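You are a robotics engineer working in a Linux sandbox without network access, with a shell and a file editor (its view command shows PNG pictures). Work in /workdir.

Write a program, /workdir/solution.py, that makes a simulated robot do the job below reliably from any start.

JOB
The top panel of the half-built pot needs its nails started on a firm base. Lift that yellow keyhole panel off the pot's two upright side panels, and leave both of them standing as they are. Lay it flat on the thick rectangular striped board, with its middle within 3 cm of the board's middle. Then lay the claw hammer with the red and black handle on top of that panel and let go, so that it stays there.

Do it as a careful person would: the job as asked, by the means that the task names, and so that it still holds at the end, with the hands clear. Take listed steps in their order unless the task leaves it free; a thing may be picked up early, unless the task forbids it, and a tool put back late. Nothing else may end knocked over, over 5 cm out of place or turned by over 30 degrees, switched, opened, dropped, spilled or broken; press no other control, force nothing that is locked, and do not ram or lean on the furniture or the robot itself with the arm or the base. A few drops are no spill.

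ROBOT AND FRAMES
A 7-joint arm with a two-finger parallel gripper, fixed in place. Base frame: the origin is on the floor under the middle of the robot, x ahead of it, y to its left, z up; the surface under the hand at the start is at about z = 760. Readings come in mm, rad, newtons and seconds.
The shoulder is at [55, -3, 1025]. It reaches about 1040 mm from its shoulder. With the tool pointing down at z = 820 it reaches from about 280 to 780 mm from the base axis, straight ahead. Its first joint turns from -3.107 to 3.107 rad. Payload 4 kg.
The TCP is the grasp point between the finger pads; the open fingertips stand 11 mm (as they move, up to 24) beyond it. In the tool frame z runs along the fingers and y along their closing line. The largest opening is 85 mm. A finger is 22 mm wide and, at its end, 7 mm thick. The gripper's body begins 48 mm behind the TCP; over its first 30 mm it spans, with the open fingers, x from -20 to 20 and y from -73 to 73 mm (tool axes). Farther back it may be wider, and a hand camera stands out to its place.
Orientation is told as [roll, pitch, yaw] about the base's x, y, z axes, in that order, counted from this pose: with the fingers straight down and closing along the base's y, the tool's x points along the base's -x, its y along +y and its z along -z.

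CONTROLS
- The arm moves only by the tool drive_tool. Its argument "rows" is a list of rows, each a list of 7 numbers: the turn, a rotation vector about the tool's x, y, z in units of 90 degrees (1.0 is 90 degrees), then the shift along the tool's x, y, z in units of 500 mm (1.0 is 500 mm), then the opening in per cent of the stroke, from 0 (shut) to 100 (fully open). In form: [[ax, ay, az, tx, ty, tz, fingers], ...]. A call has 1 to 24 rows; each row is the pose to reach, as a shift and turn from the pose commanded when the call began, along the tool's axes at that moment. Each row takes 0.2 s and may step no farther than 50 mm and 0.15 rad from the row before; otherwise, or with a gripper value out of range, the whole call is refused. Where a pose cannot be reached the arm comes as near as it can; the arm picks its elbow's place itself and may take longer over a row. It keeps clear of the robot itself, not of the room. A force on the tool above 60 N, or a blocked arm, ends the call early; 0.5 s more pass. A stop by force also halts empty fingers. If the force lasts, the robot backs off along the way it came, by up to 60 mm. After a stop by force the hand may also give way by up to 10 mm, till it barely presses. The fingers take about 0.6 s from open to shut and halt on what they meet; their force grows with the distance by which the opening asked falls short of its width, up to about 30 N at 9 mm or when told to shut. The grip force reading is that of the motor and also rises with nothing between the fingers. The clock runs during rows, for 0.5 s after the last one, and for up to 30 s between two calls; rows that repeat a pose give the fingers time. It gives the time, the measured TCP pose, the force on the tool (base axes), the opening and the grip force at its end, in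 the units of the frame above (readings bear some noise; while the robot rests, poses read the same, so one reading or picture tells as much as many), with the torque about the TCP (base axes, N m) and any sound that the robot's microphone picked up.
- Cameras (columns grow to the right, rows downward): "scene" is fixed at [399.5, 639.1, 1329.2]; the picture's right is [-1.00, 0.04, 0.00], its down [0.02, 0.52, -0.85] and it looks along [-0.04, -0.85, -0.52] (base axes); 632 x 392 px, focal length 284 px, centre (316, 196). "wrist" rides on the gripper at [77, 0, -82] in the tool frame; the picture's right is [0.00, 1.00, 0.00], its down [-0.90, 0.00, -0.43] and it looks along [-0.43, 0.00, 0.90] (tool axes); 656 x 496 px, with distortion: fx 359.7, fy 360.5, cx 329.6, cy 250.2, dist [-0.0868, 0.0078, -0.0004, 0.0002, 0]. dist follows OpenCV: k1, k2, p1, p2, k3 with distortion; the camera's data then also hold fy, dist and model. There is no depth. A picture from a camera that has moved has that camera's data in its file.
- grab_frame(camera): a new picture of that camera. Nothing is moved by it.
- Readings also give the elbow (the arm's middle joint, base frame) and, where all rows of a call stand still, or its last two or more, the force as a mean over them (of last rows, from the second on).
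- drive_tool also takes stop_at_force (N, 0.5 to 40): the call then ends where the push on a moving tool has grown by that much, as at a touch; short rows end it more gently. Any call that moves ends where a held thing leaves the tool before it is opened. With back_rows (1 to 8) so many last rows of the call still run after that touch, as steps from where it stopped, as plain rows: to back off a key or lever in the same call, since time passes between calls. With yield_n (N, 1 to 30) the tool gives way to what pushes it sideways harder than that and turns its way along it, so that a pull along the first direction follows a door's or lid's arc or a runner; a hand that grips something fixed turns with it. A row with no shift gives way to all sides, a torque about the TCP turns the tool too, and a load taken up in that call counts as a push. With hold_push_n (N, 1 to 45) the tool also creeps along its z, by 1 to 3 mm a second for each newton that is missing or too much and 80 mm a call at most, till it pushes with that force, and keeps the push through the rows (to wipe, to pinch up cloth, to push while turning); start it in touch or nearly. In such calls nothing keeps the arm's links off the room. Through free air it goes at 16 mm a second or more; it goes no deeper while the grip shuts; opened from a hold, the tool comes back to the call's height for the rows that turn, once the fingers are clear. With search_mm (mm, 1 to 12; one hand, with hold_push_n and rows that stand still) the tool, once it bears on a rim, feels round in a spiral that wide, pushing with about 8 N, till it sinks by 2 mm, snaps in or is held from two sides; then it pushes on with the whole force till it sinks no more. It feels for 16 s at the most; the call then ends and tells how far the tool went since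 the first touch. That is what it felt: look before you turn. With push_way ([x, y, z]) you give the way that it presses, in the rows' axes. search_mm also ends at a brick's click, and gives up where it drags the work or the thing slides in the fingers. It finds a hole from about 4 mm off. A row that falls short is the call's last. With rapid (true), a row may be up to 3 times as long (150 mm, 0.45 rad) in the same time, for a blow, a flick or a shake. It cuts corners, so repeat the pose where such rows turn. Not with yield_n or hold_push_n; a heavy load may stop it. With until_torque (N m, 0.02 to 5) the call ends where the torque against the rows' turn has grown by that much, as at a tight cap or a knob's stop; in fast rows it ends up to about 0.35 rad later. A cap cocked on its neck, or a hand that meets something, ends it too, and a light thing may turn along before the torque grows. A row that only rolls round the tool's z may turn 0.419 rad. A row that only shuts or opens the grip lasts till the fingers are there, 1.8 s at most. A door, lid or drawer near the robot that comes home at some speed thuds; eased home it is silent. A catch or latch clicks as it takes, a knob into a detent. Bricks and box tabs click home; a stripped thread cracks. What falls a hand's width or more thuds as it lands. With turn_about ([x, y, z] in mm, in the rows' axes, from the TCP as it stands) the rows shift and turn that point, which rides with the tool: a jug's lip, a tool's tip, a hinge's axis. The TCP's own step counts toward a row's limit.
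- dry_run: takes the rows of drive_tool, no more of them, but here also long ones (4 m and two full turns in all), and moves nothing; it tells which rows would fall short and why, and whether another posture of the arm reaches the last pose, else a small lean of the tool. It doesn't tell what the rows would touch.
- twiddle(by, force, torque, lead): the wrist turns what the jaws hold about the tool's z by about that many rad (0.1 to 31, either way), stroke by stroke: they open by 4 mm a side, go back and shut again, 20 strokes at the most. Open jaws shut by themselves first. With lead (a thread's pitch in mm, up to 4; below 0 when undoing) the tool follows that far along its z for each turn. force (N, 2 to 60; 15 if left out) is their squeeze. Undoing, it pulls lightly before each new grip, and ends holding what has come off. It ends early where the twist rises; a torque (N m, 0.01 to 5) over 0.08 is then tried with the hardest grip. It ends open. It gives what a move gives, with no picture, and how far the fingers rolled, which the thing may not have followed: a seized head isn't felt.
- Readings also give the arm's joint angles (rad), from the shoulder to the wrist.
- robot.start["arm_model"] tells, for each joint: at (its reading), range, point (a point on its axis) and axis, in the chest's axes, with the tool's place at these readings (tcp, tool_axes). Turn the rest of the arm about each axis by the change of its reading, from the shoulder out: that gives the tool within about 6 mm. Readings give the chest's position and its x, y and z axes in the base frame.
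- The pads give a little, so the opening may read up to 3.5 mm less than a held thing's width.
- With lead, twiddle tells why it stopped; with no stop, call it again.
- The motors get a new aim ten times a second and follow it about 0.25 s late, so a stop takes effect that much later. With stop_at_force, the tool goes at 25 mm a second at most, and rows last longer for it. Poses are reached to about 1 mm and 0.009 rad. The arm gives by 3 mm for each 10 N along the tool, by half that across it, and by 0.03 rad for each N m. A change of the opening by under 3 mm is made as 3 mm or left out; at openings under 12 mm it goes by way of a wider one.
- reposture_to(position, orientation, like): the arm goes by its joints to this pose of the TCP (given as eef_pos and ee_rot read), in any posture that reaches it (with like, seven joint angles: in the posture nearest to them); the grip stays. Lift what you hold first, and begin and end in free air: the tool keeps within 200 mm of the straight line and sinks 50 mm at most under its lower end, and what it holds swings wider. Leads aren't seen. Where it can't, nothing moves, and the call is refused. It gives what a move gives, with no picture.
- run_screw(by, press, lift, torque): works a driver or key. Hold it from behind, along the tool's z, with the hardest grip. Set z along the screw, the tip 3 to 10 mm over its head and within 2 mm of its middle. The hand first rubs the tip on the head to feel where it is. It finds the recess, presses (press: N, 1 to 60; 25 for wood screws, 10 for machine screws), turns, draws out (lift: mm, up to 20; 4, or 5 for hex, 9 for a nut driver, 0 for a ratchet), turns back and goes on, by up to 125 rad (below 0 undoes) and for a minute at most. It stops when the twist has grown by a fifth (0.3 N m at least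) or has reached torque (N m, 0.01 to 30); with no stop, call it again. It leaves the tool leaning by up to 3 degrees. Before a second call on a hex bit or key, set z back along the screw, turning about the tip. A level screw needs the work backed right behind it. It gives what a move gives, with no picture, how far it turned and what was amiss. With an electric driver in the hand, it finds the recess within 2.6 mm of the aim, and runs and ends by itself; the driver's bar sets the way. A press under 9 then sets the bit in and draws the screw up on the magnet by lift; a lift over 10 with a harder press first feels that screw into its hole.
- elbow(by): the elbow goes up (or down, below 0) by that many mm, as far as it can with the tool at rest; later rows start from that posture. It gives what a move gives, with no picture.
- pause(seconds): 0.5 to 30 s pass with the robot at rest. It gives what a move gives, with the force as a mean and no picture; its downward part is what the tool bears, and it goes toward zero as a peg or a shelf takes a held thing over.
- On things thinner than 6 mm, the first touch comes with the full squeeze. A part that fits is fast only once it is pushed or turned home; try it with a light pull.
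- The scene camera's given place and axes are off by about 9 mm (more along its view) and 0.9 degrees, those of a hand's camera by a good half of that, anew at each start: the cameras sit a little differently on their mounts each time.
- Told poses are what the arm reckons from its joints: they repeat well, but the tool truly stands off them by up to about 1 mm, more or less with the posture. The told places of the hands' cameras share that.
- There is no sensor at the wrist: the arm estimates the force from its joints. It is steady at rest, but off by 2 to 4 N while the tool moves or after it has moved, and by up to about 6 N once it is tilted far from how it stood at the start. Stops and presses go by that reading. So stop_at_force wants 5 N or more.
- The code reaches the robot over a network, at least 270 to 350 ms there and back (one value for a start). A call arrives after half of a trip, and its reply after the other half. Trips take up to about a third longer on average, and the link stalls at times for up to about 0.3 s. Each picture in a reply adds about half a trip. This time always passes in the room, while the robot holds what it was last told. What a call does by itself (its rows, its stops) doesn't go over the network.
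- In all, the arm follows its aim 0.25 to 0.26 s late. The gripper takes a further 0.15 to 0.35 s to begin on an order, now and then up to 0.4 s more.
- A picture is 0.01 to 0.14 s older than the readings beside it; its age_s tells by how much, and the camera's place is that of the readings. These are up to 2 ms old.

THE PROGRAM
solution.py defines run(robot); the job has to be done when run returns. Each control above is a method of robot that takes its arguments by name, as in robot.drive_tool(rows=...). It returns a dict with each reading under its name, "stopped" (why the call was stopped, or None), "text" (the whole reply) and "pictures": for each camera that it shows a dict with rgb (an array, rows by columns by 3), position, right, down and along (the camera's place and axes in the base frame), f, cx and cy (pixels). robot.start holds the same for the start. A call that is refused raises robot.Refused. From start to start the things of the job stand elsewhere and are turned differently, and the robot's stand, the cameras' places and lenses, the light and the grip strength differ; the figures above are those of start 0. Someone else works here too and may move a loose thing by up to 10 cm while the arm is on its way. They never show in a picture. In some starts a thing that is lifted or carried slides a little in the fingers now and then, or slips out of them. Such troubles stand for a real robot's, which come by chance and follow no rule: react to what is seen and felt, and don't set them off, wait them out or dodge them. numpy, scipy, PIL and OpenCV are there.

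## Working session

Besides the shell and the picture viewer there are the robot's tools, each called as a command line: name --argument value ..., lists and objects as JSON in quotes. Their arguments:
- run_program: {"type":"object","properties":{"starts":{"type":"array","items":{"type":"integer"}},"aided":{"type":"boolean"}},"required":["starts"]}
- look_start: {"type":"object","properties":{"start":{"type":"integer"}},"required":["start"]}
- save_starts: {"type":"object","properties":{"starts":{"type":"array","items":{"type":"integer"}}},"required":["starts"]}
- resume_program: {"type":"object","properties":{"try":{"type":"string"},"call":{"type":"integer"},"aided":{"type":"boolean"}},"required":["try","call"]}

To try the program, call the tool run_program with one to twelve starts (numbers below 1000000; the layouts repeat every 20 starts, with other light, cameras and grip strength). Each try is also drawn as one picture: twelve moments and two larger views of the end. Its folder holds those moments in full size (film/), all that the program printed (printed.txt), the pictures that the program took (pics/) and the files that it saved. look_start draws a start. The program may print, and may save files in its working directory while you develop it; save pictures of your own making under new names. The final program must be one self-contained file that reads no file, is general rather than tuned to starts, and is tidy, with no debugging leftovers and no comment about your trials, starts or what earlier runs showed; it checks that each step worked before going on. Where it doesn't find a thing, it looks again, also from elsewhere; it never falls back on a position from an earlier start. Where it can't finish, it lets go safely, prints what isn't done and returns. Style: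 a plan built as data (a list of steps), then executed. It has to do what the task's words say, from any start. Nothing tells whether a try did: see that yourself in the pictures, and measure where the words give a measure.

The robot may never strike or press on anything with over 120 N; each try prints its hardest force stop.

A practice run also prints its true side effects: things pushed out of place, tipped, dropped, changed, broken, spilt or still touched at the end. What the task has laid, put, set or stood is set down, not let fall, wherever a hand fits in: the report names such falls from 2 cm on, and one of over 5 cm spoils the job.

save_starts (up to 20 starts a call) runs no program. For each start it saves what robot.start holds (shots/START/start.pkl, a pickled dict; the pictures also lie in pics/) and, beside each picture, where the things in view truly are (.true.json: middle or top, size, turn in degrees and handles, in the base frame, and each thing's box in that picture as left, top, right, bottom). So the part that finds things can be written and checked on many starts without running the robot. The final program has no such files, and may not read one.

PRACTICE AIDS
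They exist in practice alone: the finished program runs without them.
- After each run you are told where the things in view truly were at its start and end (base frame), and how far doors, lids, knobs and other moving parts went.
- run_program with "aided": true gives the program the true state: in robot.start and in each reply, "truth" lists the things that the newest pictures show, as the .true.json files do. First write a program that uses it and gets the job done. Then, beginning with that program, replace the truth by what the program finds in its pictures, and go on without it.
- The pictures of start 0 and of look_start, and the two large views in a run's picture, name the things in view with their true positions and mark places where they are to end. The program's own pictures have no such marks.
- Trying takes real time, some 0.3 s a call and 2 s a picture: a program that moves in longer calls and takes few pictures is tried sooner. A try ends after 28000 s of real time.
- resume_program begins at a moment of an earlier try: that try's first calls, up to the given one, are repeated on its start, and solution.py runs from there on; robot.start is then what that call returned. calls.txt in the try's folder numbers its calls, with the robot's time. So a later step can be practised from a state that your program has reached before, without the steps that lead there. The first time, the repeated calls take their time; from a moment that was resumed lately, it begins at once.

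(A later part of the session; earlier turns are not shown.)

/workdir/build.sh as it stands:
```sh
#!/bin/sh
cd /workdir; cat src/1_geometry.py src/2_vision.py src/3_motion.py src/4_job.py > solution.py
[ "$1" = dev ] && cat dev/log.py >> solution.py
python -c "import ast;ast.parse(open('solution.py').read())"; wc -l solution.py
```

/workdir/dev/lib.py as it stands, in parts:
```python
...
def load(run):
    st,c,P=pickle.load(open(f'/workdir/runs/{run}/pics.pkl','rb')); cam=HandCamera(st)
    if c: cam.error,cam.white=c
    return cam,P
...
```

View /workdir/runs/016_start209/film.png

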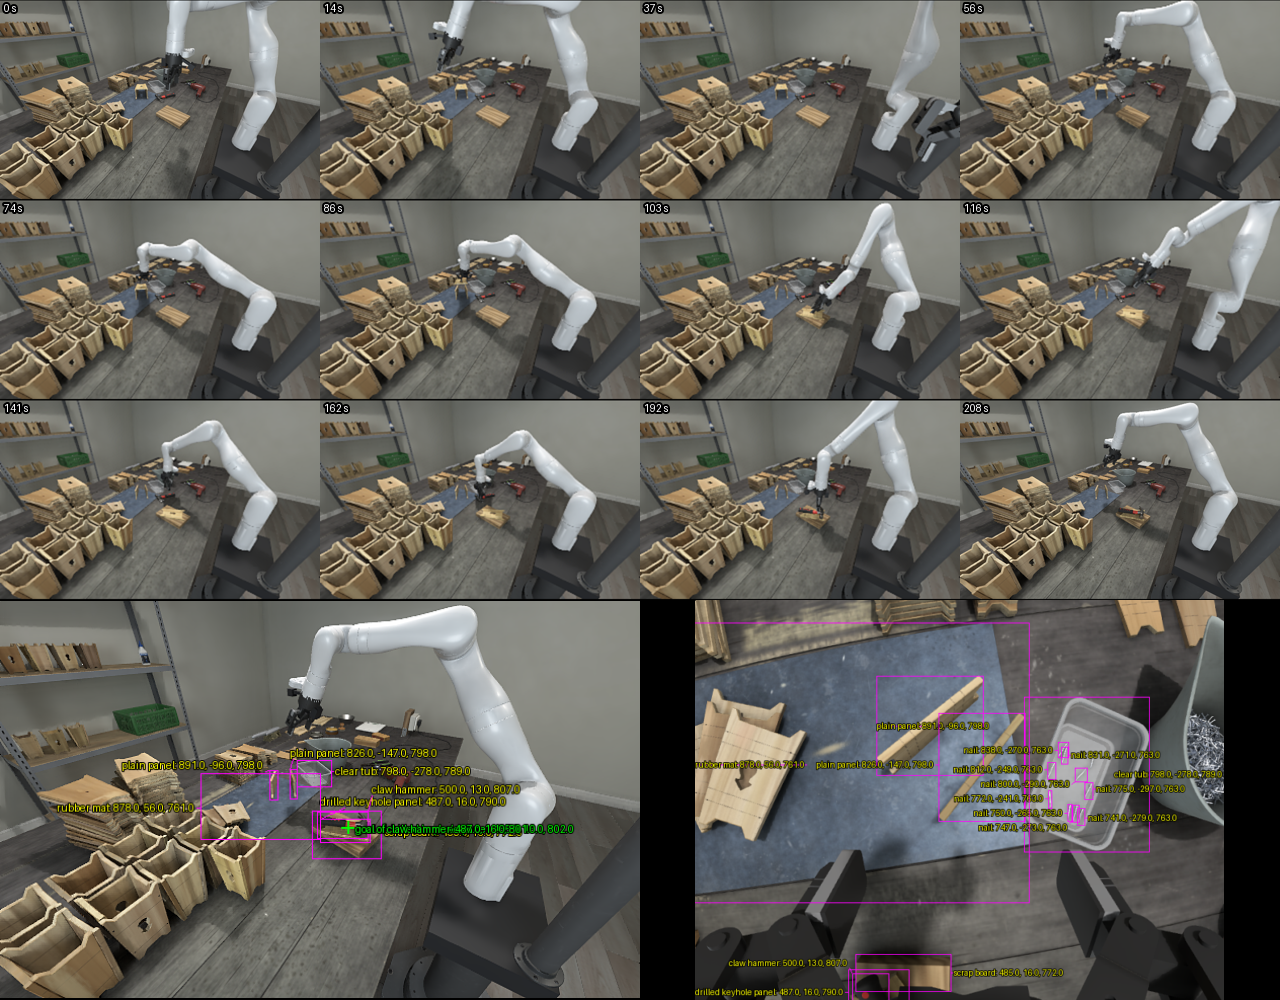

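run_program --starts '[210,211,212,213,214,215,216,217,218,219]'

```text
start 210: the program ran to its end; ended at 189 s after 79 calls; force stops 0; side effects: none; picture: runs/017_start210/film.png
truly, at the start (base frame, mm): drilled keyhole panel middle [862.0, -327.0, 836.0], turned 38.0 degrees; scrap board middle [532.0, -119.0, 772.0], turned 116.0 degrees; claw hammer middle [643.0, -388.0, 773.0], turned -123.0 degrees; plain panel middle [891.0, -296.0, 798.0], turned 123.0 degrees; plain panel middle [826.0, -347.0, 798.0], turned 133.0 degrees; wooden pot middle [622.0, 153.0, 841.0], turned -88.0 degrees; wooden pot middle [723.0, 168.0, 842.0], turned -89.0 degrees; wooden pot middle [714.0, 272.0, 841.0], turned -88.0 degrees; wooden pot middle [715.0, 375.0, 841.0], turned 2.0 degrees
truly, at the end (base frame, mm): drilled keyhole panel middle [534.0, -118.0, 790.0], turned 116.0 degrees; scrap board middle [532.0, -119.0, 772.0], turned 116.0 degrees; claw hammer middle [551.0, -118.0, 807.0], turned 25.0 degrees; plain panel middle [891.0, -296.0, 798.0], turned 123.0 degrees; plain panel middle [826.0, -347.0, 798.0], turned 133.0 degrees; nail middle [772.0, -441.0, 763.0], turned -3.0 degrees; clear tub middle [798.0, -478.0, 789.0], turned -121.0 degrees; nail middle [812.0, -449.0, 763.0], turned -32.0 degrees; nail middle [750.0, -465.0, 763.0], turned -15.0 degrees; nail middle [747.0, -473.0, 763.0], turned -22.0 degrees; rubber mat middle [878.0, -144.0, 761.0], turned -90.0 degrees; nail middle [741.0, -479.0, 763.0], turned -28.0 degrees; nail middle [831.0, -471.0, 763.0], turned -13.0 degrees; nail middle [838.0, -470.0, 763.0], turned -55.0 degrees; nail middle [800.0, -490.0, 763.0], turned -50.0 degrees; nail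 middle [775.0, -497.0, 763.0], turned -34.0 degrees
truly, parts that move: drill trigger slides from 0 (shut) to 8 (open) mm: -0 at the start, -0 to -0 on the way, -0 at the end
Done: the panel lies on the board, the hammer on the panel, and the side panels stand.

start 211: the program ran to its end; ended at 173 s after 73 calls; force stops 0; side effects: none; picture: runs/017_start211/film.png
truly, at the start (base frame, mm): drilled keyhole panel middle [812.0, -227.0, 836.0], turned 38.0 degrees; scrap board middle [546.0, 84.0, 772.0], turned -79.0 degrees; claw hammer middle [593.0, -288.0, 773.0], turned -123.0 degrees; plain panel middle [841.0, -196.0, 798.0], turned 123.0 degrees; plain panel middle [776.0, -247.0, 798.0], turned 133.0 degrees; wooden pot middle [572.0, 253.0, 841.0], turned -88.0 degrees; drilled keyhole panel middle [821.0, 61.0, 799.0], turned -118.0 degrees; rubber mat middle [828.0, -44.0, 761.0], turned -90.0 degrees; wooden pot middle [673.0, 268.0, 842.0], turned -89.0 degrees; drilled keyhole panel middle [843.0, 88.0, 793.0], turned -109.0 degrees; drilled keyhole panel middle [864.0, 89.0, 783.0], turned -111.0 degrees; drilled keyhole panel middle [845.0, 133.0, 781.0], turned -77.0 degrees; nail middle [700.0, -365.0, 763.0], turned -15.0 degrees; nail middle [697.0, -373.0, 763.0], turned -22.0 degrees; nail middle [691.0, -379.0, 763.0], turned -28.0 degrees; drilled keyhole panel middle [843.0, 156.0, 768.0], turned -74.0 degrees
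truly, at the end (base frame, mm): drilled keyhole panel middle [547.0, 84.0, 790.0], turned 102.0 degrees; scrap board middle [546.0, 84.0, 772.0], turned -79.0 degrees; claw hammer middle [560.0, 77.0, 807.0], turned 10.0 degrees; plain panel middle [841.0, -196.0, 798.0], turned 123.0 degrees; plain panel middle [776.0, -247.0, 798.0], turned 133.0 degrees; clear tub middle [748.0, -378.0, 789.0], turned -121.0 degrees; nail middle [722.0, -341.0, 763.0], turned -3.0 degrees; nail middle [762.0, -349.0, 763.0], turned -32.0 degrees; nail middle [700.0, -365.0, 763.0], turned -15.0 degrees; nail middle [781.0, -371.0, 763.0], turned -13.0 degrees; nail middle [788.0, -370.0, 763.0], turned -55.0 degrees; nail middle [697.0, -373.0, 763.0], turned -22.0 degrees; nail middle [691.0, -379.0, 763.0], turned -28.0 degrees; nail middle [750.0, -390.0, 763.0], turned -50.0 degrees; rubber mat middle [828.0, -44.0, 761.0], turned -90.0 degrees; nail middle [725.0, -397.0, 763.0], turned -34.0 degrees
truly, parts that move: drill trigger slides from 0 (shut) to 8 (open) mm: -0 at the start, -0 to -0 on the way, -0 at the end; drill chuck turns from 0 (shut) to 360 (open) degrees: -0 at the start, -0 to -0 on the way, -0 at the end
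Done: the panel lies on the board, the hammer on the panel, and the side panels stand.

start 212: the program ran to its end; ended at 187 s after 78 calls; force stops 0; side effects: none; picture: runs/017_start212/film.png
truly, at the start (base frame, mm): drilled keyhole panel middle [379.0, -841.0, 836.0], turned -7.0 degrees; scrap board middle [280.0, -440.0, 772.0], turned -60.0 degrees; claw hammer middle [180.0, -729.0, 773.0], turned -168.0 degrees; plain panel middle [421.0, -839.0, 798.0], turned 78.0 degrees; plain panel middle [339.0, -829.0, 798.0], turned 88.0 degrees; wooden pot middle [548.0, -332.0, 841.0], turned -133.0 degrees; wooden pot middle [630.0, -392.0, 842.0], turned -134.0 degrees; wooden pot middle [697.0, -312.0, 841.0], turned -133.0 degrees
truly, at the end (base frame, mm): drilled keyhole panel middle [278.0, -441.0, 790.0], turned 120.0 degrees; scrap board middle [280.0, -440.0, 772.0], turned -60.0 degrees; claw hammer middle [262.0, -441.0, 807.0], turned -152.0 degrees; plain panel middle [421.0, -839.0, 798.0], turned 78.0 degrees; plain panel middle [339.0, -829.0, 798.0], turned 88.0 degrees; clear tub middle [226.0, -902.0, 789.0], turned -166.0 degrees
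truly, parts that move: drill trigger slides from 0 (shut) to 8 (open) mm: -0 at the start, -0 to -0 on the way, -0 at the end; drill chuck turns from 0 (shut) to 360 (open) degrees: -0 at the start, -0 to -0 on the way, -0 at the end
Done: the panel lies on the board, the hammer on the panel, and the side panels stand.

start 213: the program ran to its end; ended at 172 s after 71 calls; force stops 0; side effects: none; picture: runs/017_start213/film.png
truly, at the start (base frame, mm): drilled keyhole panel middle [812.0, 273.0, 836.0], turned 38.0 degrees; scrap board middle [533.0, 449.0, 772.0], turned 153.0 degrees; claw hammer middle [593.0, 212.0, 773.0], turned -123.0 degrees; plain panel middle [841.0, 304.0, 798.0], turned 123.0 degrees; plain panel middle [776.0, 253.0, 798.0], turned 133.0 degrees; drill trigger middle [399.0, -29.0, 785.0], slid to -0.0 (shut 0.0, open 8.0); electric drill middle [410.0, -22.0, 784.0], turned -8.0 degrees
truly, at the end (base frame, mm): drilled keyhole panel middle [533.0, 451.0, 790.0], turned 154.0 degrees; scrap board middle [533.0, 449.0, 772.0], turned 153.0 degrees; claw hammer middle [520.0, 447.0, 807.0], turned -118.0 degrees; plain panel middle [841.0, 304.0, 798.0], turned 123.0 degrees; plain panel middle [776.0, 253.0, 798.0], turned 133.0 degrees; clear tub middle [748.0, 122.0, 789.0], turned -121.0 degrees; nail middle [722.0, 159.0, 763.0], turned -3.0 degrees; nail middle [762.0, 151.0, 763.0], turned -32.0 degrees; nail middle [700.0, 135.0, 763.0], turned -15.0 degrees; nail middle [781.0, 129.0, 763.0], turned -13.0 degrees; nail middle [697.0, 127.0, 763.0], turned -22.0 degrees; nail middle [788.0, 130.0, 763.0], turned -55.0 degrees; nail middle [692.0, 121.0, 763.0], turned -28.0 degrees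; nail middle [750.0, 110.0, 763.0], turned -50.0 degrees; nail middle [725.0, 103.0, 763.0], turned -34.0 degrees; nail middle [768.0, 89.0, 763.0], turned -20.0 degrees
truly, parts that move: drill trigger slides from 0 (shut) to 8 (open) mm: -0 at the start, -0 to -0 on the way, -0 at the end; drill chuck turns from 0 (shut) to 360 (open) degrees: -0 at the start, -0 to -0 on the way, -0 at the end
Done: the panel lies on the board, the hammer on the panel, and the side panels stand.

start 214: the program ran to its end; ended at 205 s after 87 calls; force stops 0; side effects: none; picture: runs/017_start214/film.png
truly, at the start (base frame, mm): drilled keyhole panel middle [812.0, -327.0, 836.0], turned 38.0 degrees; scrap board middle [468.0, -35.0, 772.0], turned -91.0 degrees; claw hammer middle [593.0, -388.0, 773.0], turned -123.0 degrees; plain panel middle [841.0, -296.0, 798.0], turned 123.0 degrees; plain panel middle [776.0, -347.0, 798.0], turned 133.0 degrees; drill trigger middle [399.0, -629.0, 785.0], slid to -0.0 (shut 0.0, open 8.0); electric drill middle [410.0, -622.0, 784.0], turned -8.0 degrees
truly, at the end (base frame, mm): drilled keyhole panel middle [469.0, -35.0, 790.0], turned 104.0 degrees; scrap board middle [468.0, -35.0, 772.0], turned -91.0 degrees; claw hammer middle [482.0, -39.0, 807.0], turned 12.0 degrees; plain panel middle [841.0, -296.0, 798.0], turned 123.0 degrees; plain panel middle [776.0, -347.0, 798.0], turned 133.0 degrees; nail middle [722.0, -441.0, 763.0], turned -3.0 degrees; clear tub middle [748.0, -478.0, 789.0], turned -121.0 degrees; nail middle [762.0, -449.0, 763.0], turned -32.0 degrees; nail middle [700.0, -465.0, 763.0], turned -15.0 degrees; rubber mat middle [828.0, -144.0, 761.0], turned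 -90.0 degrees; nail middle [697.0, -473.0, 763.0], turned -22.0 degrees; nail middle [691.0, -479.0, 763.0], turned -28.0 degrees; nail middle [781.0, -471.0, 763.0], turned -13.0 degrees; nail middle [788.0, -470.0, 763.0], turned -55.0 degrees; nail middle [750.0, -490.0, 763.0], turned -50.0 degrees; nail middle [725.0, -497.0, 763.0], turned -34.0 degrees
truly, parts that move: drill trigger slides from 0 (shut) to 8 (open) mm: -0 at the start, -0 to -0 on the way, -0 at the end; drill chuck turns from 0 (shut) to 360 (open) degrees: -0 at the start, -0 to -0 on the way, -0 at the end
Done: the panel lies on the board, the hammer on the panel, and the side panels stand.

start 215: the program ran to its end; ended at 176 s after 73 calls; force stops 0; side effects: none; picture: runs/017_start215/film.png
truly, at the start (base frame, mm): drilled keyhole panel middle [812.0, -177.0, 836.0], turned 38.0 degrees; scrap board middle [540.0, 22.0, 772.0], turned 27.0 degrees; claw hammer middle [593.0, -238.0, 773.0], turned -123.0 degrees; plain panel middle [841.0, -146.0, 798.0], turned 123.0 degrees; plain panel middle [776.0, -197.0, 798.0], turned 133.0 degrees; clear tub middle [748.0, -328.0, 789.0], turned -121.0 degrees; electric drill middle [410.0, -472.0, 784.0], turned -8.0 degrees; rubber mat middle [828.0, 6.0, 761.0], turned -90.0 degrees; drill chuck middle [500.0, -544.0, 791.0], turned to -0.0 degrees (shut 0.0, open 360.0)
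truly, at the end (base frame, mm): drilled keyhole panel middle [540.0, 23.0, 790.0], turned -153.0 degrees; scrap board middle [540.0, 22.0, 772.0], turned 27.0 degrees; claw hammer middle [538.0, 9.0, 807.0], turned -64.0 degrees; plain panel middle [841.0, -146.0, 798.0], turned 123.0 degrees; plain panel middle [776.0, -197.0, 798.0], turned 133.0 degrees; clear tub middle [748.0, -328.0, 789.0], turned -121.0 degrees; nail middle [722.0, -291.0, 763.0], turned -3.0 degrees; nail middle [762.0, -299.0, 763.0], turned -32.0 degrees; nail middle [700.0, -315.0, 763.0], turned -15.0 degrees; nail middle [781.0, -321.0, 763.0], turned -13.0 degrees; nail middle [788.0, -320.0, 763.0], turned -55.0 degrees; nail middle [697.0, -323.0, 763.0], turned -22.0 degrees; nail middle [691.0, -329.0, 763.0], turned -28.0 degrees; nail middle [750.0, -340.0, 763.0], turned -50.0 degrees; nail middle [725.0, -347.0, 763.0], turned -34.0 degrees; rubber mat middle [828.0, 6.0, 761.0], turned -90.0 degrees
truly, parts that move: drill chuck turns from 0 (shut) to 360 (open) degrees: -0 at the start, -0 to -0 on the way, -0 at the end; drill trigger slides from 0 (shut) to 8 (open) mm: -0 at the start, -0 to -0 on the way, -0 at the end
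Done: the panel lies on the board, the hammer on the panel, and the side panels stand.

start 216: the program ran to its end; ended at 189 s after 80 calls; force stops 0; side effects: none; picture: runs/017_start216/film.png
truly, at the start (base frame, mm): drilled keyhole panel middle [862.0, -77.0, 836.0], turned 38.0 degrees; scrap board middle [599.0, 107.0, 772.0], turned -162.0 degrees; claw hammer middle [643.0, -138.0, 773.0], turned -123.0 degrees; plain panel middle [891.0, -46.0, 798.0], turned 123.0 degrees; plain panel middle [826.0, -97.0, 798.0], turned 133.0 degrees; wooden pot middle [622.0, 403.0, 841.0], turned -88.0 degrees; wooden pot middle [723.0, 418.0, 842.0], turned -89.0 degrees; wooden pot middle [714.0, 522.0, 841.0], turned -88.0 degrees
truly, at the end (base frame, mm): drilled keyhole panel middle [597.0, 109.0, 790.0], turned -163.0 degrees; scrap board middle [599.0, 107.0, 772.0], turned -163.0 degrees; claw hammer middle [593.0, 95.0, 807.0], turned -74.0 degrees; plain panel middle [891.0, -46.0, 798.0], turned 123.0 degrees; plain panel middle [826.0, -97.0, 798.0], turned 133.0 degrees; clear tub middle [798.0, -228.0, 789.0], turned -121.0 degrees; nail middle [772.0, -191.0, 763.0], turned -3.0 degrees; nail middle [812.0, -198.0, 763.0], turned -32.0 degrees; nail middle [750.0, -215.0, 763.0], turned -15.0 degrees; nail middle [747.0, -223.0, 763.0], turned -22.0 degrees; nail middle [742.0, -229.0, 763.0], turned -28.0 degrees; nail middle [831.0, -221.0, 763.0], turned -13.0 degrees; nail middle [838.0, -220.0, 763.0], turned -55.0 degrees; nail middle [800.0, -240.0, 763.0], turned -50.0 degrees; nail middle [775.0, -247.0, 763.0], turned -34.0 degrees; rubber mat middle [878.0, 107.0, 761.0], turned -90.0 degrees
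truly, parts that move: drill chuck turns from 0 (shut) to 360 (open) degrees: -0 at the start, -0 to -0 on the way, -0 at the end; drill trigger slides from 0 (shut) to 8 (open) mm: -0 at the start, -0 to -0 on the way, -0 at the end; pliers handle turns from 0 (shut) to 30 (open) degrees: 0 at the start, 0 to 0 on the way, 0 at the end
Done: the panel lies on the board, the hammer on the panel, and the side panels stand.

start 217: the program ran to its end; ended at 195 s after 83 calls; force stops 0; side effects: none; picture: runs/017_start217/film.png
truly, at the start (base frame, mm): drilled keyhole panel middle [862.0, -277.0, 836.0], turned 38.0 degrees; scrap board middle [578.0, -27.0, 772.0], turned 80.0 degrees; claw hammer middle [643.0, -338.0, 773.0], turned -123.0 degrees; plain panel middle [891.0, -246.0, 798.0], turned 123.0 degrees; plain panel middle [826.0, -297.0, 798.0], turned 133.0 degrees; wooden pot middle [622.0, 203.0, 841.0], turned -88.0 degrees; wooden pot middle [723.0, 218.0, 842.0], turned -89.0 degrees; wooden pot middle [714.0, 322.0, 841.0], turned -88.0 degrees
truly, at the end (base frame, mm): drilled keyhole panel middle [579.0, -27.0, 790.0], turned 81.0 degrees; scrap board middle [578.0, -27.0, 772.0], turned 80.0 degrees; claw hammer middle [589.0, -36.0, 807.0], turned -11.0 degrees; plain panel middle [891.0, -246.0, 798.0], turned 123.0 degrees; plain panel middle [826.0, -297.0, 798.0], turned 133.0 degrees; nail middle [772.0, -391.0, 763.0], turned -3.0 degrees; clear tub middle [798.0, -428.0, 789.0], turned -121.0 degrees; nail middle [812.0, -399.0, 763.0], turned -32.0 degrees; nail middle [750.0, -415.0, 763.0], turned -15.0 degrees; nail middle [747.0, -423.0, 763.0], turned -22.0 degrees; rubber mat middle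 [878.0, -94.0, 761.0], turned -90.0 degrees; nail middle [741.0, -429.0, 763.0], turned -28.0 degrees; nail middle [831.0, -421.0, 763.0], turned -13.0 degrees; nail middle [838.0, -420.0, 763.0], turned -55.0 degrees; nail middle [800.0, -440.0, 763.0], turned -50.0 degrees; nail middle [775.0, -447.0, 763.0], turned -34.0 degrees
truly, parts that move: tool drawer slides from 0 (shut) to 300 (open) mm: 0 at the start, 0 to 0 on the way, 0 at the end; drill chuck turns from 0 (shut) to 360 (open) degrees: -0 at the start, -0 to -0 on the way, -0 at the end; drill trigger slides from 0 (shut) to 8 (open) mm: -0 at the start, -0 to -0 on the way, -0 at the end
Done: the panel lies on the board, the hammer on the panel, and the side panels stand.

start 218: the program ran to its end; ended at 177 s after 75 calls; force stops 0; side effects: none; picture: runs/017_start218/film.png
truly, at the start (base frame, mm): drilled keyhole panel middle [862.0, -177.0, 836.0], turned 38.0 degrees; scrap board middle [560.0, 51.0, 772.0], turned 11.0 degrees; claw hammer middle [643.0, -238.0, 773.0], turned -123.0 degrees; plain panel middle [891.0, -146.0, 798.0], turned 123.0 degrees; plain panel middle [826.0, -197.0, 798.0], turned 133.0 degrees; wooden pot middle [622.0, 303.0, 841.0], turned -88.0 degrees
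truly, at the end (base frame, mm): drilled keyhole panel middle [560.0, 51.0, 790.0], turned -169.0 degrees; scrap board middle [560.0, 51.0, 772.0], turned 11.0 degrees; claw hammer middle [556.0, 39.0, 807.0], turned -80.0 degrees; plain panel middle [891.0, -146.0, 798.0], turned 123.0 degrees; plain panel middle [826.0, -197.0, 798.0], turned 133.0 degrees; clear tub middle [798.0, -328.0, 789.0], turned -121.0 degrees; nail middle [772.0, -291.0, 763.0], turned -3.0 degrees; nail middle [812.0, -298.0, 763.0], turned -32.0 degrees; nail middle [750.0, -315.0, 763.0], turned -15.0 degrees; nail middle [747.0, -323.0, 763.0], turned -22.0 degrees; nail middle [742.0, -329.0, 763.0], turned -28.0 degrees; nail middle [831.0, -321.0, 763.0], turned -13.0 degrees; nail middle [838.0, -320.0, 763.0], turned -55.0 degrees; rubber mat middle [878.0, 7.0, 761.0], turned -90.0 degrees; nail middle [800.0, -340.0, 763.0], turned -50.0 degrees; nail middle [775.0, -347.0, 763.0], turned -34.0 degrees
truly, parts that move: drill trigger slides from 0 (shut) to 8 (open) mm: -0 at the start, -0 to -0 on the way, -0 at the end; drill chuck turns from 0 (shut) to 360 (open) degrees: -0 at the start, -0 to -0 on the way, -0 at the end
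Done: the panel lies on the board, the hammer on the panel, and the side panels stand.

start 219: the program ran to its end; ended at 207 s after 84 calls; force stops 0; side effects: none; picture: runs/017_start219/film.png
truly, at the start (base frame, mm): drilled keyhole panel middle [626.0, -593.0, 836.0], turned -7.0 degrees; scrap board middle [651.0, -198.0, 772.0], turned 36.0 degrees; claw hammer middle [427.0, -481.0, 773.0], turned -168.0 degrees; plain panel middle [668.0, -592.0, 798.0], turned 78.0 degrees; plain panel middle [586.0, -581.0, 798.0], turned 88.0 degrees; wooden pot middle [796.0, -84.0, 841.0], turned -133.0 degrees; tool drawer middle [520.0, -124.0, 636.0], slid to 0.0 (shut 0.0, open 300.0)
truly, at the end (base frame, mm): drilled keyhole panel middle [652.0, -199.0, 790.0], turned 36.0 degrees; scrap board middle [651.0, -198.0, 772.0], turned 36.0 degrees; claw hammer middle [652.0, -214.0, 807.0], turned -55.0 degrees; plain panel middle [668.0, -592.0, 798.0], turned 78.0 degrees; plain panel middle [586.0, -581.0, 798.0], turned 88.0 degrees; clear tub middle [474.0, -655.0, 789.0], turned -166.0 degrees; nail middle [482.0, -610.0, 763.0], turned -48.0 degrees; nail middle [505.0, -644.0, 763.0], turned -77.0 degrees; nail middle [449.0, -611.0, 763.0], turned -60.0 degrees; nail middle [442.0, -616.0, 763.0], turned -67.0 degrees; nail middle [433.0, -616.0, 763.0], turned -73.0 degrees; nail middle [502.0, -673.0, 763.0], turned -58.0 degrees; nail middle [508.0, -678.0, 763.0], turned -100.0 degrees; nail middle [467.0, -664.0, 763.0], turned -95.0 degrees; nail middle [445.0, -652.0, 763.0], turned -79.0 degrees; nail middle [465.0, -692.0, 763.0], turned -65.0 degrees
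truly, parts that move: tool drawer slides from 0 (shut) to 300 (open) mm: 0 at the start, 0 to 0 on the way, 0 at the end; drill chuck turns from 0 (shut) to 360 (open) degrees: -0 at the start, -0 to -0 on the way, -0 at the end; drill trigger slides from 0 (shut) to 8 (open) mm: -0 at the start, -0 to -0 on the way, -0 at the end
Done: the panel lies on the board, the hammer on the panel, and the side panels stand.
```

```bash
cd /workdir && ls runs/016_start209 runs/016_start209/film runs/016_start209/pics | head -70; head -24 runs/016_start209/calls.txt | cut -c1-160; python - <<'E'
import json,glob,pickle,numpy as np
for s in range(20):
    d=pickle.load(open(f'/workdir/shots/{s}/start.pkl','rb')); print(s,np.round(d['pictures']['scene']['position']),end='; ')
print()
for f in sorted(glob.glob('/workdir/runs/016_start209/pics/*.json')):
    j=json.load(open(f)); print(f.split('/')[-1],j.get('position'))
E
```

```text
runs/016_start209:
calls.txt
film
film.png
pics
printed.txt
solution.py

runs/016_start209/film:
00_0s.png
01_14s.png
02_37s.png
03_56s.png
04_74s.png
05_86s.png
06_103s.png
07_116s.png
08_141s.png
09_162s.png
10_192s.png
11_208s.png

runs/016_start209/pics:
000_scene.json
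000_scene.png
000_wrist.json
000_wrist.png
005_wrist.json
005_wrist.png
008_wrist.json
008_wrist.png
011_wrist.json
011_wrist.png
014_wrist.json
014_wrist.png
016_wrist.json
016_wrist.png
019_wrist.json
019_wrist.png
021_wrist.json
021_wrist.png
025_wrist.json
025_wrist.png
028_wrist.json
028_wrist.png
031_wrist.json
031_wrist.png
036_wrist.json
036_wrist.png
039_wrist.json
039_wrist.png
052_wrist.json
052_wrist.png
066_wrist.json
066_wrist.png
068_wrist.json
068_wrist.png
071_wrist.json
071_wrist.png
079_wrist.json
079_wrist.png
096_wrist.json
096_wrist.png
108_wrist.json
108_wrist.png
110_wrist.json
110_wrist.png
113_wrist.json
113_wrist.png
115_wrist.json
1 8.1 s reposture_to
2 9.5 s drive_tool
3 10.8 s drive_tool
4 11.1 s grab_frame
5 13.9 s drive_tool
6 14.2 s grab_frame
7 21.2 s drive_tool
8 21.5 s grab_frame
9 27.3 s drive_tool
10 27.6 s grab_frame
11 31.3 s drive_tool
12 31.6 s grab_frame
13 37.0 s drive_tool
14 37.3 s grab_frame
15 40.3 s drive_tool
16 40.6 s grab_frame
17 47.2 s drive_tool
18 51.5 s drive_tool
19 51.8 s grab_frame
20 55.5 s drive_tool
21 55.9 s grab_frame
22 60.7 s drive_tool
23 61.0 s grab_frame
24 63.5 s drive_tool
0 [ 400.  639. 1329.]; 1 [ 224. -491. 1488.]; 2 [  61.  648. 1489.]; 3 [  59.  499. 1327.]; 4 [ 223.  639. 1330.]; 5 [  49.  489. 1329.]; 6 [ 405.  640. 1329.]; 7 [  61. -496. 1330.]; 8 [ 230.  642. 1333.]; 9 [  54.  491. 1488.]; 10 [ 229. -495. 1328.]; 11 [ 401.  638. 1331.]; 12 [ 403.  489. 1490.]; 13 [  56.  645. 1326.]; 14 [  60. -501. 1488.]; 15 [  58.  491. 1330.]; 16 [ 401.  639. 1330.]; 17 [  58. -492. 1330.]; 18 [ 222. -639. 1329.]; 19 [ 221.  638. 1332.]; 
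000_scene.json [225.5, 640.6, 1329.0]
000_wrist.json [365.8, 151.9, 1159.4]
005_wrist.json [509.2, 176.9, 1260.2]
008_wrist.json [688.4, 247.9, 1258.9]
011_wrist.json [527.0, -105.3, 1249.1]
014_wrist.json [329.1, 399.2, 1249.2]
016_wrist.json [438.5, 560.2, 1247.9]
019_wrist.json [56.1, 481.0, 1248.6]
021_wrist.json [54.6, 675.2, 1249.1]
025_wrist.json [719.0, -147.4, 1246.8]
028_wrist.json [788.2, -116.2, 1165.0]
031_wrist.json [508.8, 17.1, 1103.4]
036_wrist.json [871.1, -177.1, 1044.9]
039_wrist.json [865.5, -174.0, 993.7]
052_wrist.json [500.4, -8.4, 930.9]
066_wrist.json [507.3, 16.8, 1117.1]
068_wrist.json [506.7, 15.7, 1103.6]
071_wrist.json [638.3, -161.2, 1091.1]
079_wrist.json [602.6, -259.8, 913.1]
096_wrist.json [561.6, -63.6, 982.4]
108_wrist.json [497.2, 13.3, 1124.5]
110_wrist.json [462.0, 15.8, 1113.3]
113_wrist.json [508.0, 16.5, 1102.9]
115_wrist.json [787.6, -116.8, 1160.1]
```

```bash
cd /workdir && cp solution.py /tmp/sol_before.py && ./build.sh && cmp solution.py /tmp/sol_before.py && echo same && wc -l solution.py && cat src/4_job.py
```

```text
1108 solution.py
same
1108 solution.py


# ---------------------------------------------------------------- the job

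PANEL_OPENING = 47.0
PANEL_PINCH = 35.0
HAMMER_NECK = 23.0
HAMMER_ENTRY, HAMMER_BALANCE = -14.0, -23.5
OFF_MIDDLE = 20.0


def panel_grips(depth):
    """Tool poses, in the panel's axes, with one finger in the keyhole and one at a long edge."""
    for side in (-1, 1):
        for yaw in np.array([-0.5, 0.5]) * np.pi - side * PANEL_TAPER:
            for lean in np.radians([25, 30, 35, 40, 45, 50]):
                axes = tool_axes(yaw, lean)
                behind = depth * np.tan(lean)
                ahead = min(depth / np.tan(lean), 2 * PAD_HALF_WIDTH * np.cos(lean))
                corner = np.array([27.5 * side, -5.0, -depth]) - (ahead - behind) / 2 * heading(yaw)
                yield Pose(corner + axes @ [PAD_HALF_WIDTH, 0, -tip_reach(PANEL_PINCH)], axes)


def hammer_grips(hammer):
    """Tool poses across the hammer's neck near the head, upright or leaning away from the robot."""
    spot = hammer.at([HAMMER_ENTRY, 0, 0])
    lean_axis = heading(azimuth(hammer.p - SHOULDER) - np.pi / 2)
    for yaw in (hammer.yaw, hammer.yaw + np.pi):
        for lean in np.radians([0, 4, 8, 12, 18, 24]):
            axes = turn(lean * lean_axis) @ tool_axes(yaw, 0.0)
            low = PAD_HALF_WIDTH * abs(axes[2, 0]) + HAMMER_NECK * abs(axes[2, 1])
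            tips = spot + axes[:, 2] * (HAMMER_RADIUS - 2.5 - low) / -axes[2, 2]
            yield Pose(tips - tip_reach(HAMMER_NECK) * axes[:, 2], axes)


def lean_of(tool):
    return np.pi - tool.tilt


class Thing:
    """One of the job's things: how it is spotted, what it hides and where it was last seen."""

    def __init__(self, name, spot, parts=()):
        self.name, self.spot, self.parts = name, spot, parts
        self.pose = None


class Job:
    """What is known about the bench, and the steps of the plan.

    While a thing is carried, load is that thing, held its pose in the tool's axes, and
    refuge the place where it is set down if a step fails.
    """

    def __init__(self, robot):
        self.hand = Hand(robot)
        self.hammer = Thing("hammer", spot_hammer, HAMMER_PARTS)
        self.panel = Thing("panel", spot_pot, (PANEL_BODY,))
        self.board = Thing("board", spot_board)
        self.pictures = [robot.start["pictures"]["wrist"]]
        bearing = azimuth(self.hand.pose.p - SHOULDER)
        self.unseen = [SHOULDER * [1, 1, 0] + radius * heading(bearing + swing) + TABLE_Z * UP
                       for swing in (0, 0.6, -0.6, 1.2, -1.2) for radius in (520, 790)]
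        self.focus = self.unseen[0]
        self.open_ground = None
        self.load = self.held = self.refuge = None
        self.pot = self.hammer_home = None

    # Looking.

    def overview(self):
        """Take a picture of the nearest part of the bench that has none yet."""
        self.unseen.sort(key=lambda spot: (
            2 * flat_distance(spot, self.focus) + flat_distance(spot, self.hand.pose.p)))
        self.hand.approach(self.hand.vantage(self.unseen.pop(0), 500.0))
        self.pictures.append(self.hand.picture())

    def look(self, thing):
        """A view for finding a thing, with what may lie on it, or is held, masked out."""
        view = self.hand.look()
        if self.load:
            self.load.pose = view.tool.times(self.held)
        if self.load is self.panel:
            fit = refit_held_panel(view, self.panel.pose)
            if fit.support > 0.88:
                self.panel.pose, self.held = fit.pose, view.tool.inverse().times(fit.pose)
        pile = [self.hammer, self.panel, self.board]
        for other in pile[:pile.index(thing)]:
            for part in other.parts if other.pose else ():
                view.hide(other.pose.at(part))
        return view

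    def guesses(self, thing):
        """Where a thing may be: its last place, then wherever an overview shows it."""
        if thing.pose:
            yield thing.pose
        index = 1
        while not self.load and (index < len(self.pictures) or self.unseen):
            if index == len(self.pictures):
                self.overview()
            pose = thing.spot(View(self.pictures[index], self.hand.camera, STROKE))
            if pose:
                yield pose
            index += 1

    def side_views(self, target, axes, heights):
        """Poses that show a place beside the load, low ones and those over open ground first."""
        sides = [side for side in (-0.5, 0.5) if side * self.held.p[1] < 7]
        return [pose for height in heights
                for pose in sorted((self.hand.viewpoint(target, height, axes, side) for side in sides),
                                   key=lambda pose: flat_distance(pose.p, self.open_ground))]

    def viewpoints(self, target):
        if self.load:
            return self.side_views(target, self.hand.pose.R, (310, 400, 470))
        return [self.hand.vantage(target, height, swing)
                for height, swing in ((330, 0), (430, 0.7), (290, -0.7))]

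    def find(self, thing, again=None):
        if not self.load:
            self.hand.make_ready()
        for guess in self.guesses(thing):
            for viewpoint in self.viewpoints(guess.p):
                self.hand.approach(viewpoint)
                pose = thing.spot(self.look(thing), guess)
                if pose:
                    thing.pose, self.focus = pose, pose.p
                    return
        raise Setback(f"the {thing.name} is not in sight", again)

    def board_is_there(self):
        """Look from here, else from higher up; tells if the board lies where it was last seen."""
        board, before = self.board, self.board.pose
        fit = refit(self.look(board), BOARD, before, LEVEL)
        if fit.support > 0.75 and fit.pinned and gap(fit.pose, before)[0] < 10:
            board.pose = fit.pose
        else:
            self.find(board)
        return flat_distance(board.pose.p, before.p) < 10

    # Handling.

    def awkwardness(self, tool):
        """Least where the arm reaches well and leans over the bench that it has crossed."""
        away = abs(wrap(tool.yaw + np.pi - azimuth(self.open_ground - tool.p)))
        return strain(tool) + strain(tool.moved(45 * UP)) + 4 * away + 30 * max(0, away - 1.7)

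    def tool_for(self, place):
        """The tool's pose that puts the load at a place."""
        return place.times(self.held.inverse())

    def grasp(self, thing, narrowest, widest):
        self.hand.grip(0)
        if not narrowest < self.hand.opening < widest:
            raise Setback(f"the fingers shut to {self.hand.opening:.0f} mm, not on the {thing.name}")
        self.load, self.held, self.refuge = thing, self.hand.pose.inverse().times(thing.pose), thing.pose

    def release(self):
        if self.load:
            self.load.pose = self.hand.pose.times(self.held)
        self.load = None
        self.hand.grip(min(self.hand.opening + 11, STROKE))
        self.hand.glide(self.hand.pose.moved(35 * UP), 8.0)

    def put_down(self, place):
        """Lower the load until it rests; one that hangs askew touches early and is pressed level."""
        tool = self.tool_for(place)
        self.hand.travel(tool.moved(8 * UP), CARRY_Z)
        for force, slack in ((5.0, 4), (9.0, 6), (18.0, 15)):
            self.hand.feel(tool.moved(-40 * UP), force)
            if self.hand.pose.p[2] < tool.p[2] + slack:
                self.release()
                return
        raise Setback(f"the {self.load.name} is held up above its place")

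    def let_go(self):
        """Set down whatever is still held, and take the hand clear."""
        hand, load = self.hand, self.load
        if load and hand.holding:
            with suppress(Setback):
                self.put_down(self.refuge)
        if self.load and hand.holding:
            with suppress(Setback):
                hand.feel(hand.pose.moved((TABLE_Z - hand.pose.p[2]) * UP), 9.0, step=3.0)
        if hand.asked == 0:
            self.release()
            if load:
                load.pose = lying([*load.pose.p[:2], BOARD_TOP], load.pose.yaw)
        hand.rise(CLEAR_Z)

    def check_panel_place(self, again=None):
        panel = self.panel.pose
        if (flat_distance(panel.p, self.board.pose.p) > OFF_MIDDLE or panel.tilt > 0.12
                or abs(panel.p[2] - LAID_TOP) > 14):
            raise Setback("the panel is not flat on the board's middle", again)

    # The steps.

    def measure_camera(self):
        hand = self.hand
        hand.swing_to(hand.vantage(self.focus, 500.0))
        hand.grip(STROKE)
        while self.unseen:
            self.overview()
            if len(self.pictures) >= 3:
                hand.camera.balance(self.pictures)
                if hand.camera.calibrate(self.pictures, hand.opening) > 0.7:
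                    return
        raise Setback("the fingers are not clear in the pictures")

    def find_panel(self):
        self.find(self.panel)
        if self.open_ground is None:
            self.open_ground = (self.panel.pose.p + SHOULDER) / 2

    def find_board(self):
        self.find(self.board)

    def find_hammer(self):
        self.find(self.hammer)
        self.hammer_home = self.hammer_home or self.hammer.pose

    def lift_panel(self):
        hand, panel = self.hand, self.panel
        on_pot = panel.pose.p[2] > POT_TOP - 20
        depth = 11.5 if on_pot else 8.5
        grip = min(panel_grips(depth),
                   key=lambda grip: self.awkwardness(panel.pose.times(grip)) + 10 * lean_of(grip))

        def above(height):
            return panel.pose.times(grip.moved(height * UP))

        hand.grip(PANEL_OPENING)
        for clearance in (70, 20, 20, 20):
            hand.approach(above(depth + clearance))
            fit = refit(self.look(panel), PANEL, panel.pose)
            if fit.support < 0.65:
                raise Setback("the panel is no longer where it was seen")
            moved, panel.pose = gap(fit.pose, panel.pose)[0], fit.pose
            if clearance == 20 and moved < 4:
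                break
        hand.approach(above(depth + 5))
        if hand.feel(above(0), 5.0) > 3 and hand.feel(above(0), 9.0) > 3:
            raise Setback("a finger missed the keyhole")
        panel.spot = spot_panel
        self.pot = self.pot or panel.pose
        self.grasp(panel, PANEL_PINCH - 5, PANEL_PINCH + 8)
        hand.glide(hand.pose.moved(20 * UP), 5.0)
        hand.rise(CARRY_Z)

    def lay_panel(self):
        board = self.board

        def place():
            def at(twist):
                return lying([*board.pose.p[:2], LAID_TOP], board.pose.yaw + twist)

            return at(min(np.radians(np.arange(0, 360, 15)), key=lambda twist: (
                self.awkwardness(self.tool_for(at(twist))) + 14 * abs(np.sin(twist)))))

        for _ in range(4):
            tool = self.tool_for(place())
            self.hand.travel(tool.moved(12 * UP - 8 * heading(tool.yaw)), CARRY_Z)
            if self.board_is_there():
                self.refuge = place()
                self.put_down(self.refuge)
                return
        raise Setback("the board is not under the panel")

    def check_panel(self):
        self.find(self.panel)
        self.find(self.board)
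        self.check_panel_place("lift the panel")

    def lift_hammer(self):
        """The hammer balances right behind its head, so the pads are slid up to that."""
        hand, hammer = self.hand, self.hammer

        def grip():
            return min(hammer_grips(hammer.pose), key=lambda tool: (
                strain(tool) + 20 * lean_of(tool) + 3 * abs(wrap(tool.yaw - hammer.pose.yaw))))

        flat_on_bench = hammer.pose.p[2] < BOARD_TOP
        if flat_on_bench:
            hand.grip(60)
            hand.approach(grip().moved(45 * UP + 48 * hammer.pose.R[:, 0]))
            pose = spot_hammer(self.look(hammer))
            if not pose or flat_distance(pose.p, hammer.pose.p) > 20:
                raise Setback("the hammer is no longer where it was seen")
            hammer.pose = pose
        tool = grip()
        lowest = tool.moved((TABLE_Z + HAMMER_RADIUS - hammer.pose.p[2]) * UP)
        hand.approach(tool.moved(35 * UP))
        for play in (19, 9):
            hand.grip(HAMMER_NECK + play)
            if hand.feel(lowest, 6.0) > 1.5:
                hand.glide(hand.pose.moved(4.5 * UP), 5.0)
        hammer.pose = hammer.pose.moved((hand.pose.p[2] - tool.p[2]) * UP)
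        hand.feel(hand.pose.moved((HAMMER_BALANCE - HAMMER_ENTRY) * hammer.pose.R[:, 0]), 8.0)
        self.grasp(hammer, HAMMER_NECK - 6, HAMMER_NECK + 12)
        self.refuge = self.hammer_home
        hand.glide(hand.pose.moved(20 * UP), 5.0)
        hand.rise(CARRY_Z)

    def lay_hammer(self):
        panel = self.panel

        def place():
            """Along the panel, whichever way round the arm reaches with the smaller turn."""
            def effort(pose):
                tool = self.tool_for(pose)
                return strain(tool) + 4 * abs(swivel(tool) - swivel(self.hand.pose))

            return min((lying([*panel.pose.at([0, 12 * way, 0])[:2], LAID_TOP + HAMMER_RADIUS],
                              panel.pose.yaw - way * np.pi / 2) for way in (1, -1)), key=effort)

        self.check_panel_place("check the panel")
        self.hand.travel(self.side_views(panel.pose.p, self.tool_for(place()).R, (200,))[0], CARRY_Z)
        pose = spot_panel(self.look(panel), panel.pose)
        if pose:
            panel.pose = pose
        else:
            self.find(panel, "check the panel")
        self.put_down(place())

    def check_pile(self):
        for thing in (self.hammer, self.panel, self.board):
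            self.find(thing)
        neck = self.panel.pose.inverse().at(self.hammer.pose.p)
        if abs(neck[0]) > 22 or abs(neck[1]) > 40 or self.hammer.pose.p[2] < BOARD_TOP:
            raise Setback("the hammer is not on the panel")
        self.check_panel_place()

    def check_side_panels(self):
        for viewpoint in self.viewpoints(self.pot.p):
            self.hand.approach(viewpoint)
            if side_panels_stand(self.hand.look(), self.pot):
                return
        raise Setback("the side panels do not both stand where they stood")


# ---------------------------------------------------------------- the plan

# After a setback the plan goes on from the step that is named in again.
Step = namedtuple("Step", "name action again")

PLAN = [
    Step("measure the camera", Job.measure_camera, "measure the camera"),
    Step("find the panel", Job.find_panel, "find the panel"),
    Step("find the board", Job.find_board, "find the board"),
    Step("lift the panel", Job.lift_panel, "find the panel"),
    Step("lay the panel on the board", Job.lay_panel, "find the panel"),
    Step("check the panel", Job.check_panel, "check the panel"),
    Step("find the hammer", Job.find_hammer, "find the hammer"),
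    Step("lift the hammer", Job.lift_hammer, "find the hammer"),
    Step("lay the hammer on the panel", Job.lay_hammer, "find the hammer"),
    Step("check the pile", Job.check_pile, "find the hammer"),
    Step("see that the side panels stand", Job.check_side_panels, "see that the side panels stand"),
]
SETBACKS_PER_STEP = 4


def run(robot):
    job = Job(robot)
    names = [step.name for step in PLAN]
    setbacks = []
    index = 0
    while index < len(PLAN):
        step = PLAN[index]
        try:
            step.action(job)
            index += 1
        except (Setback, robot.Refused) as trouble:
            print(f"{step.name}: {trouble}")
            with suppress(Setback, robot.Refused):
                job.let_go()
            setbacks.append(step.name)
            if setbacks.count(step.name) >= SETBACKS_PER_STEP:
                print("Not done: " + ", ".join(names[index:]))
                return
            index = names.index(getattr(trouble, "again", None) or step.again)
    print("Done: the panel lies on the board, the hammer on the panel, and the side panels stand.")
```

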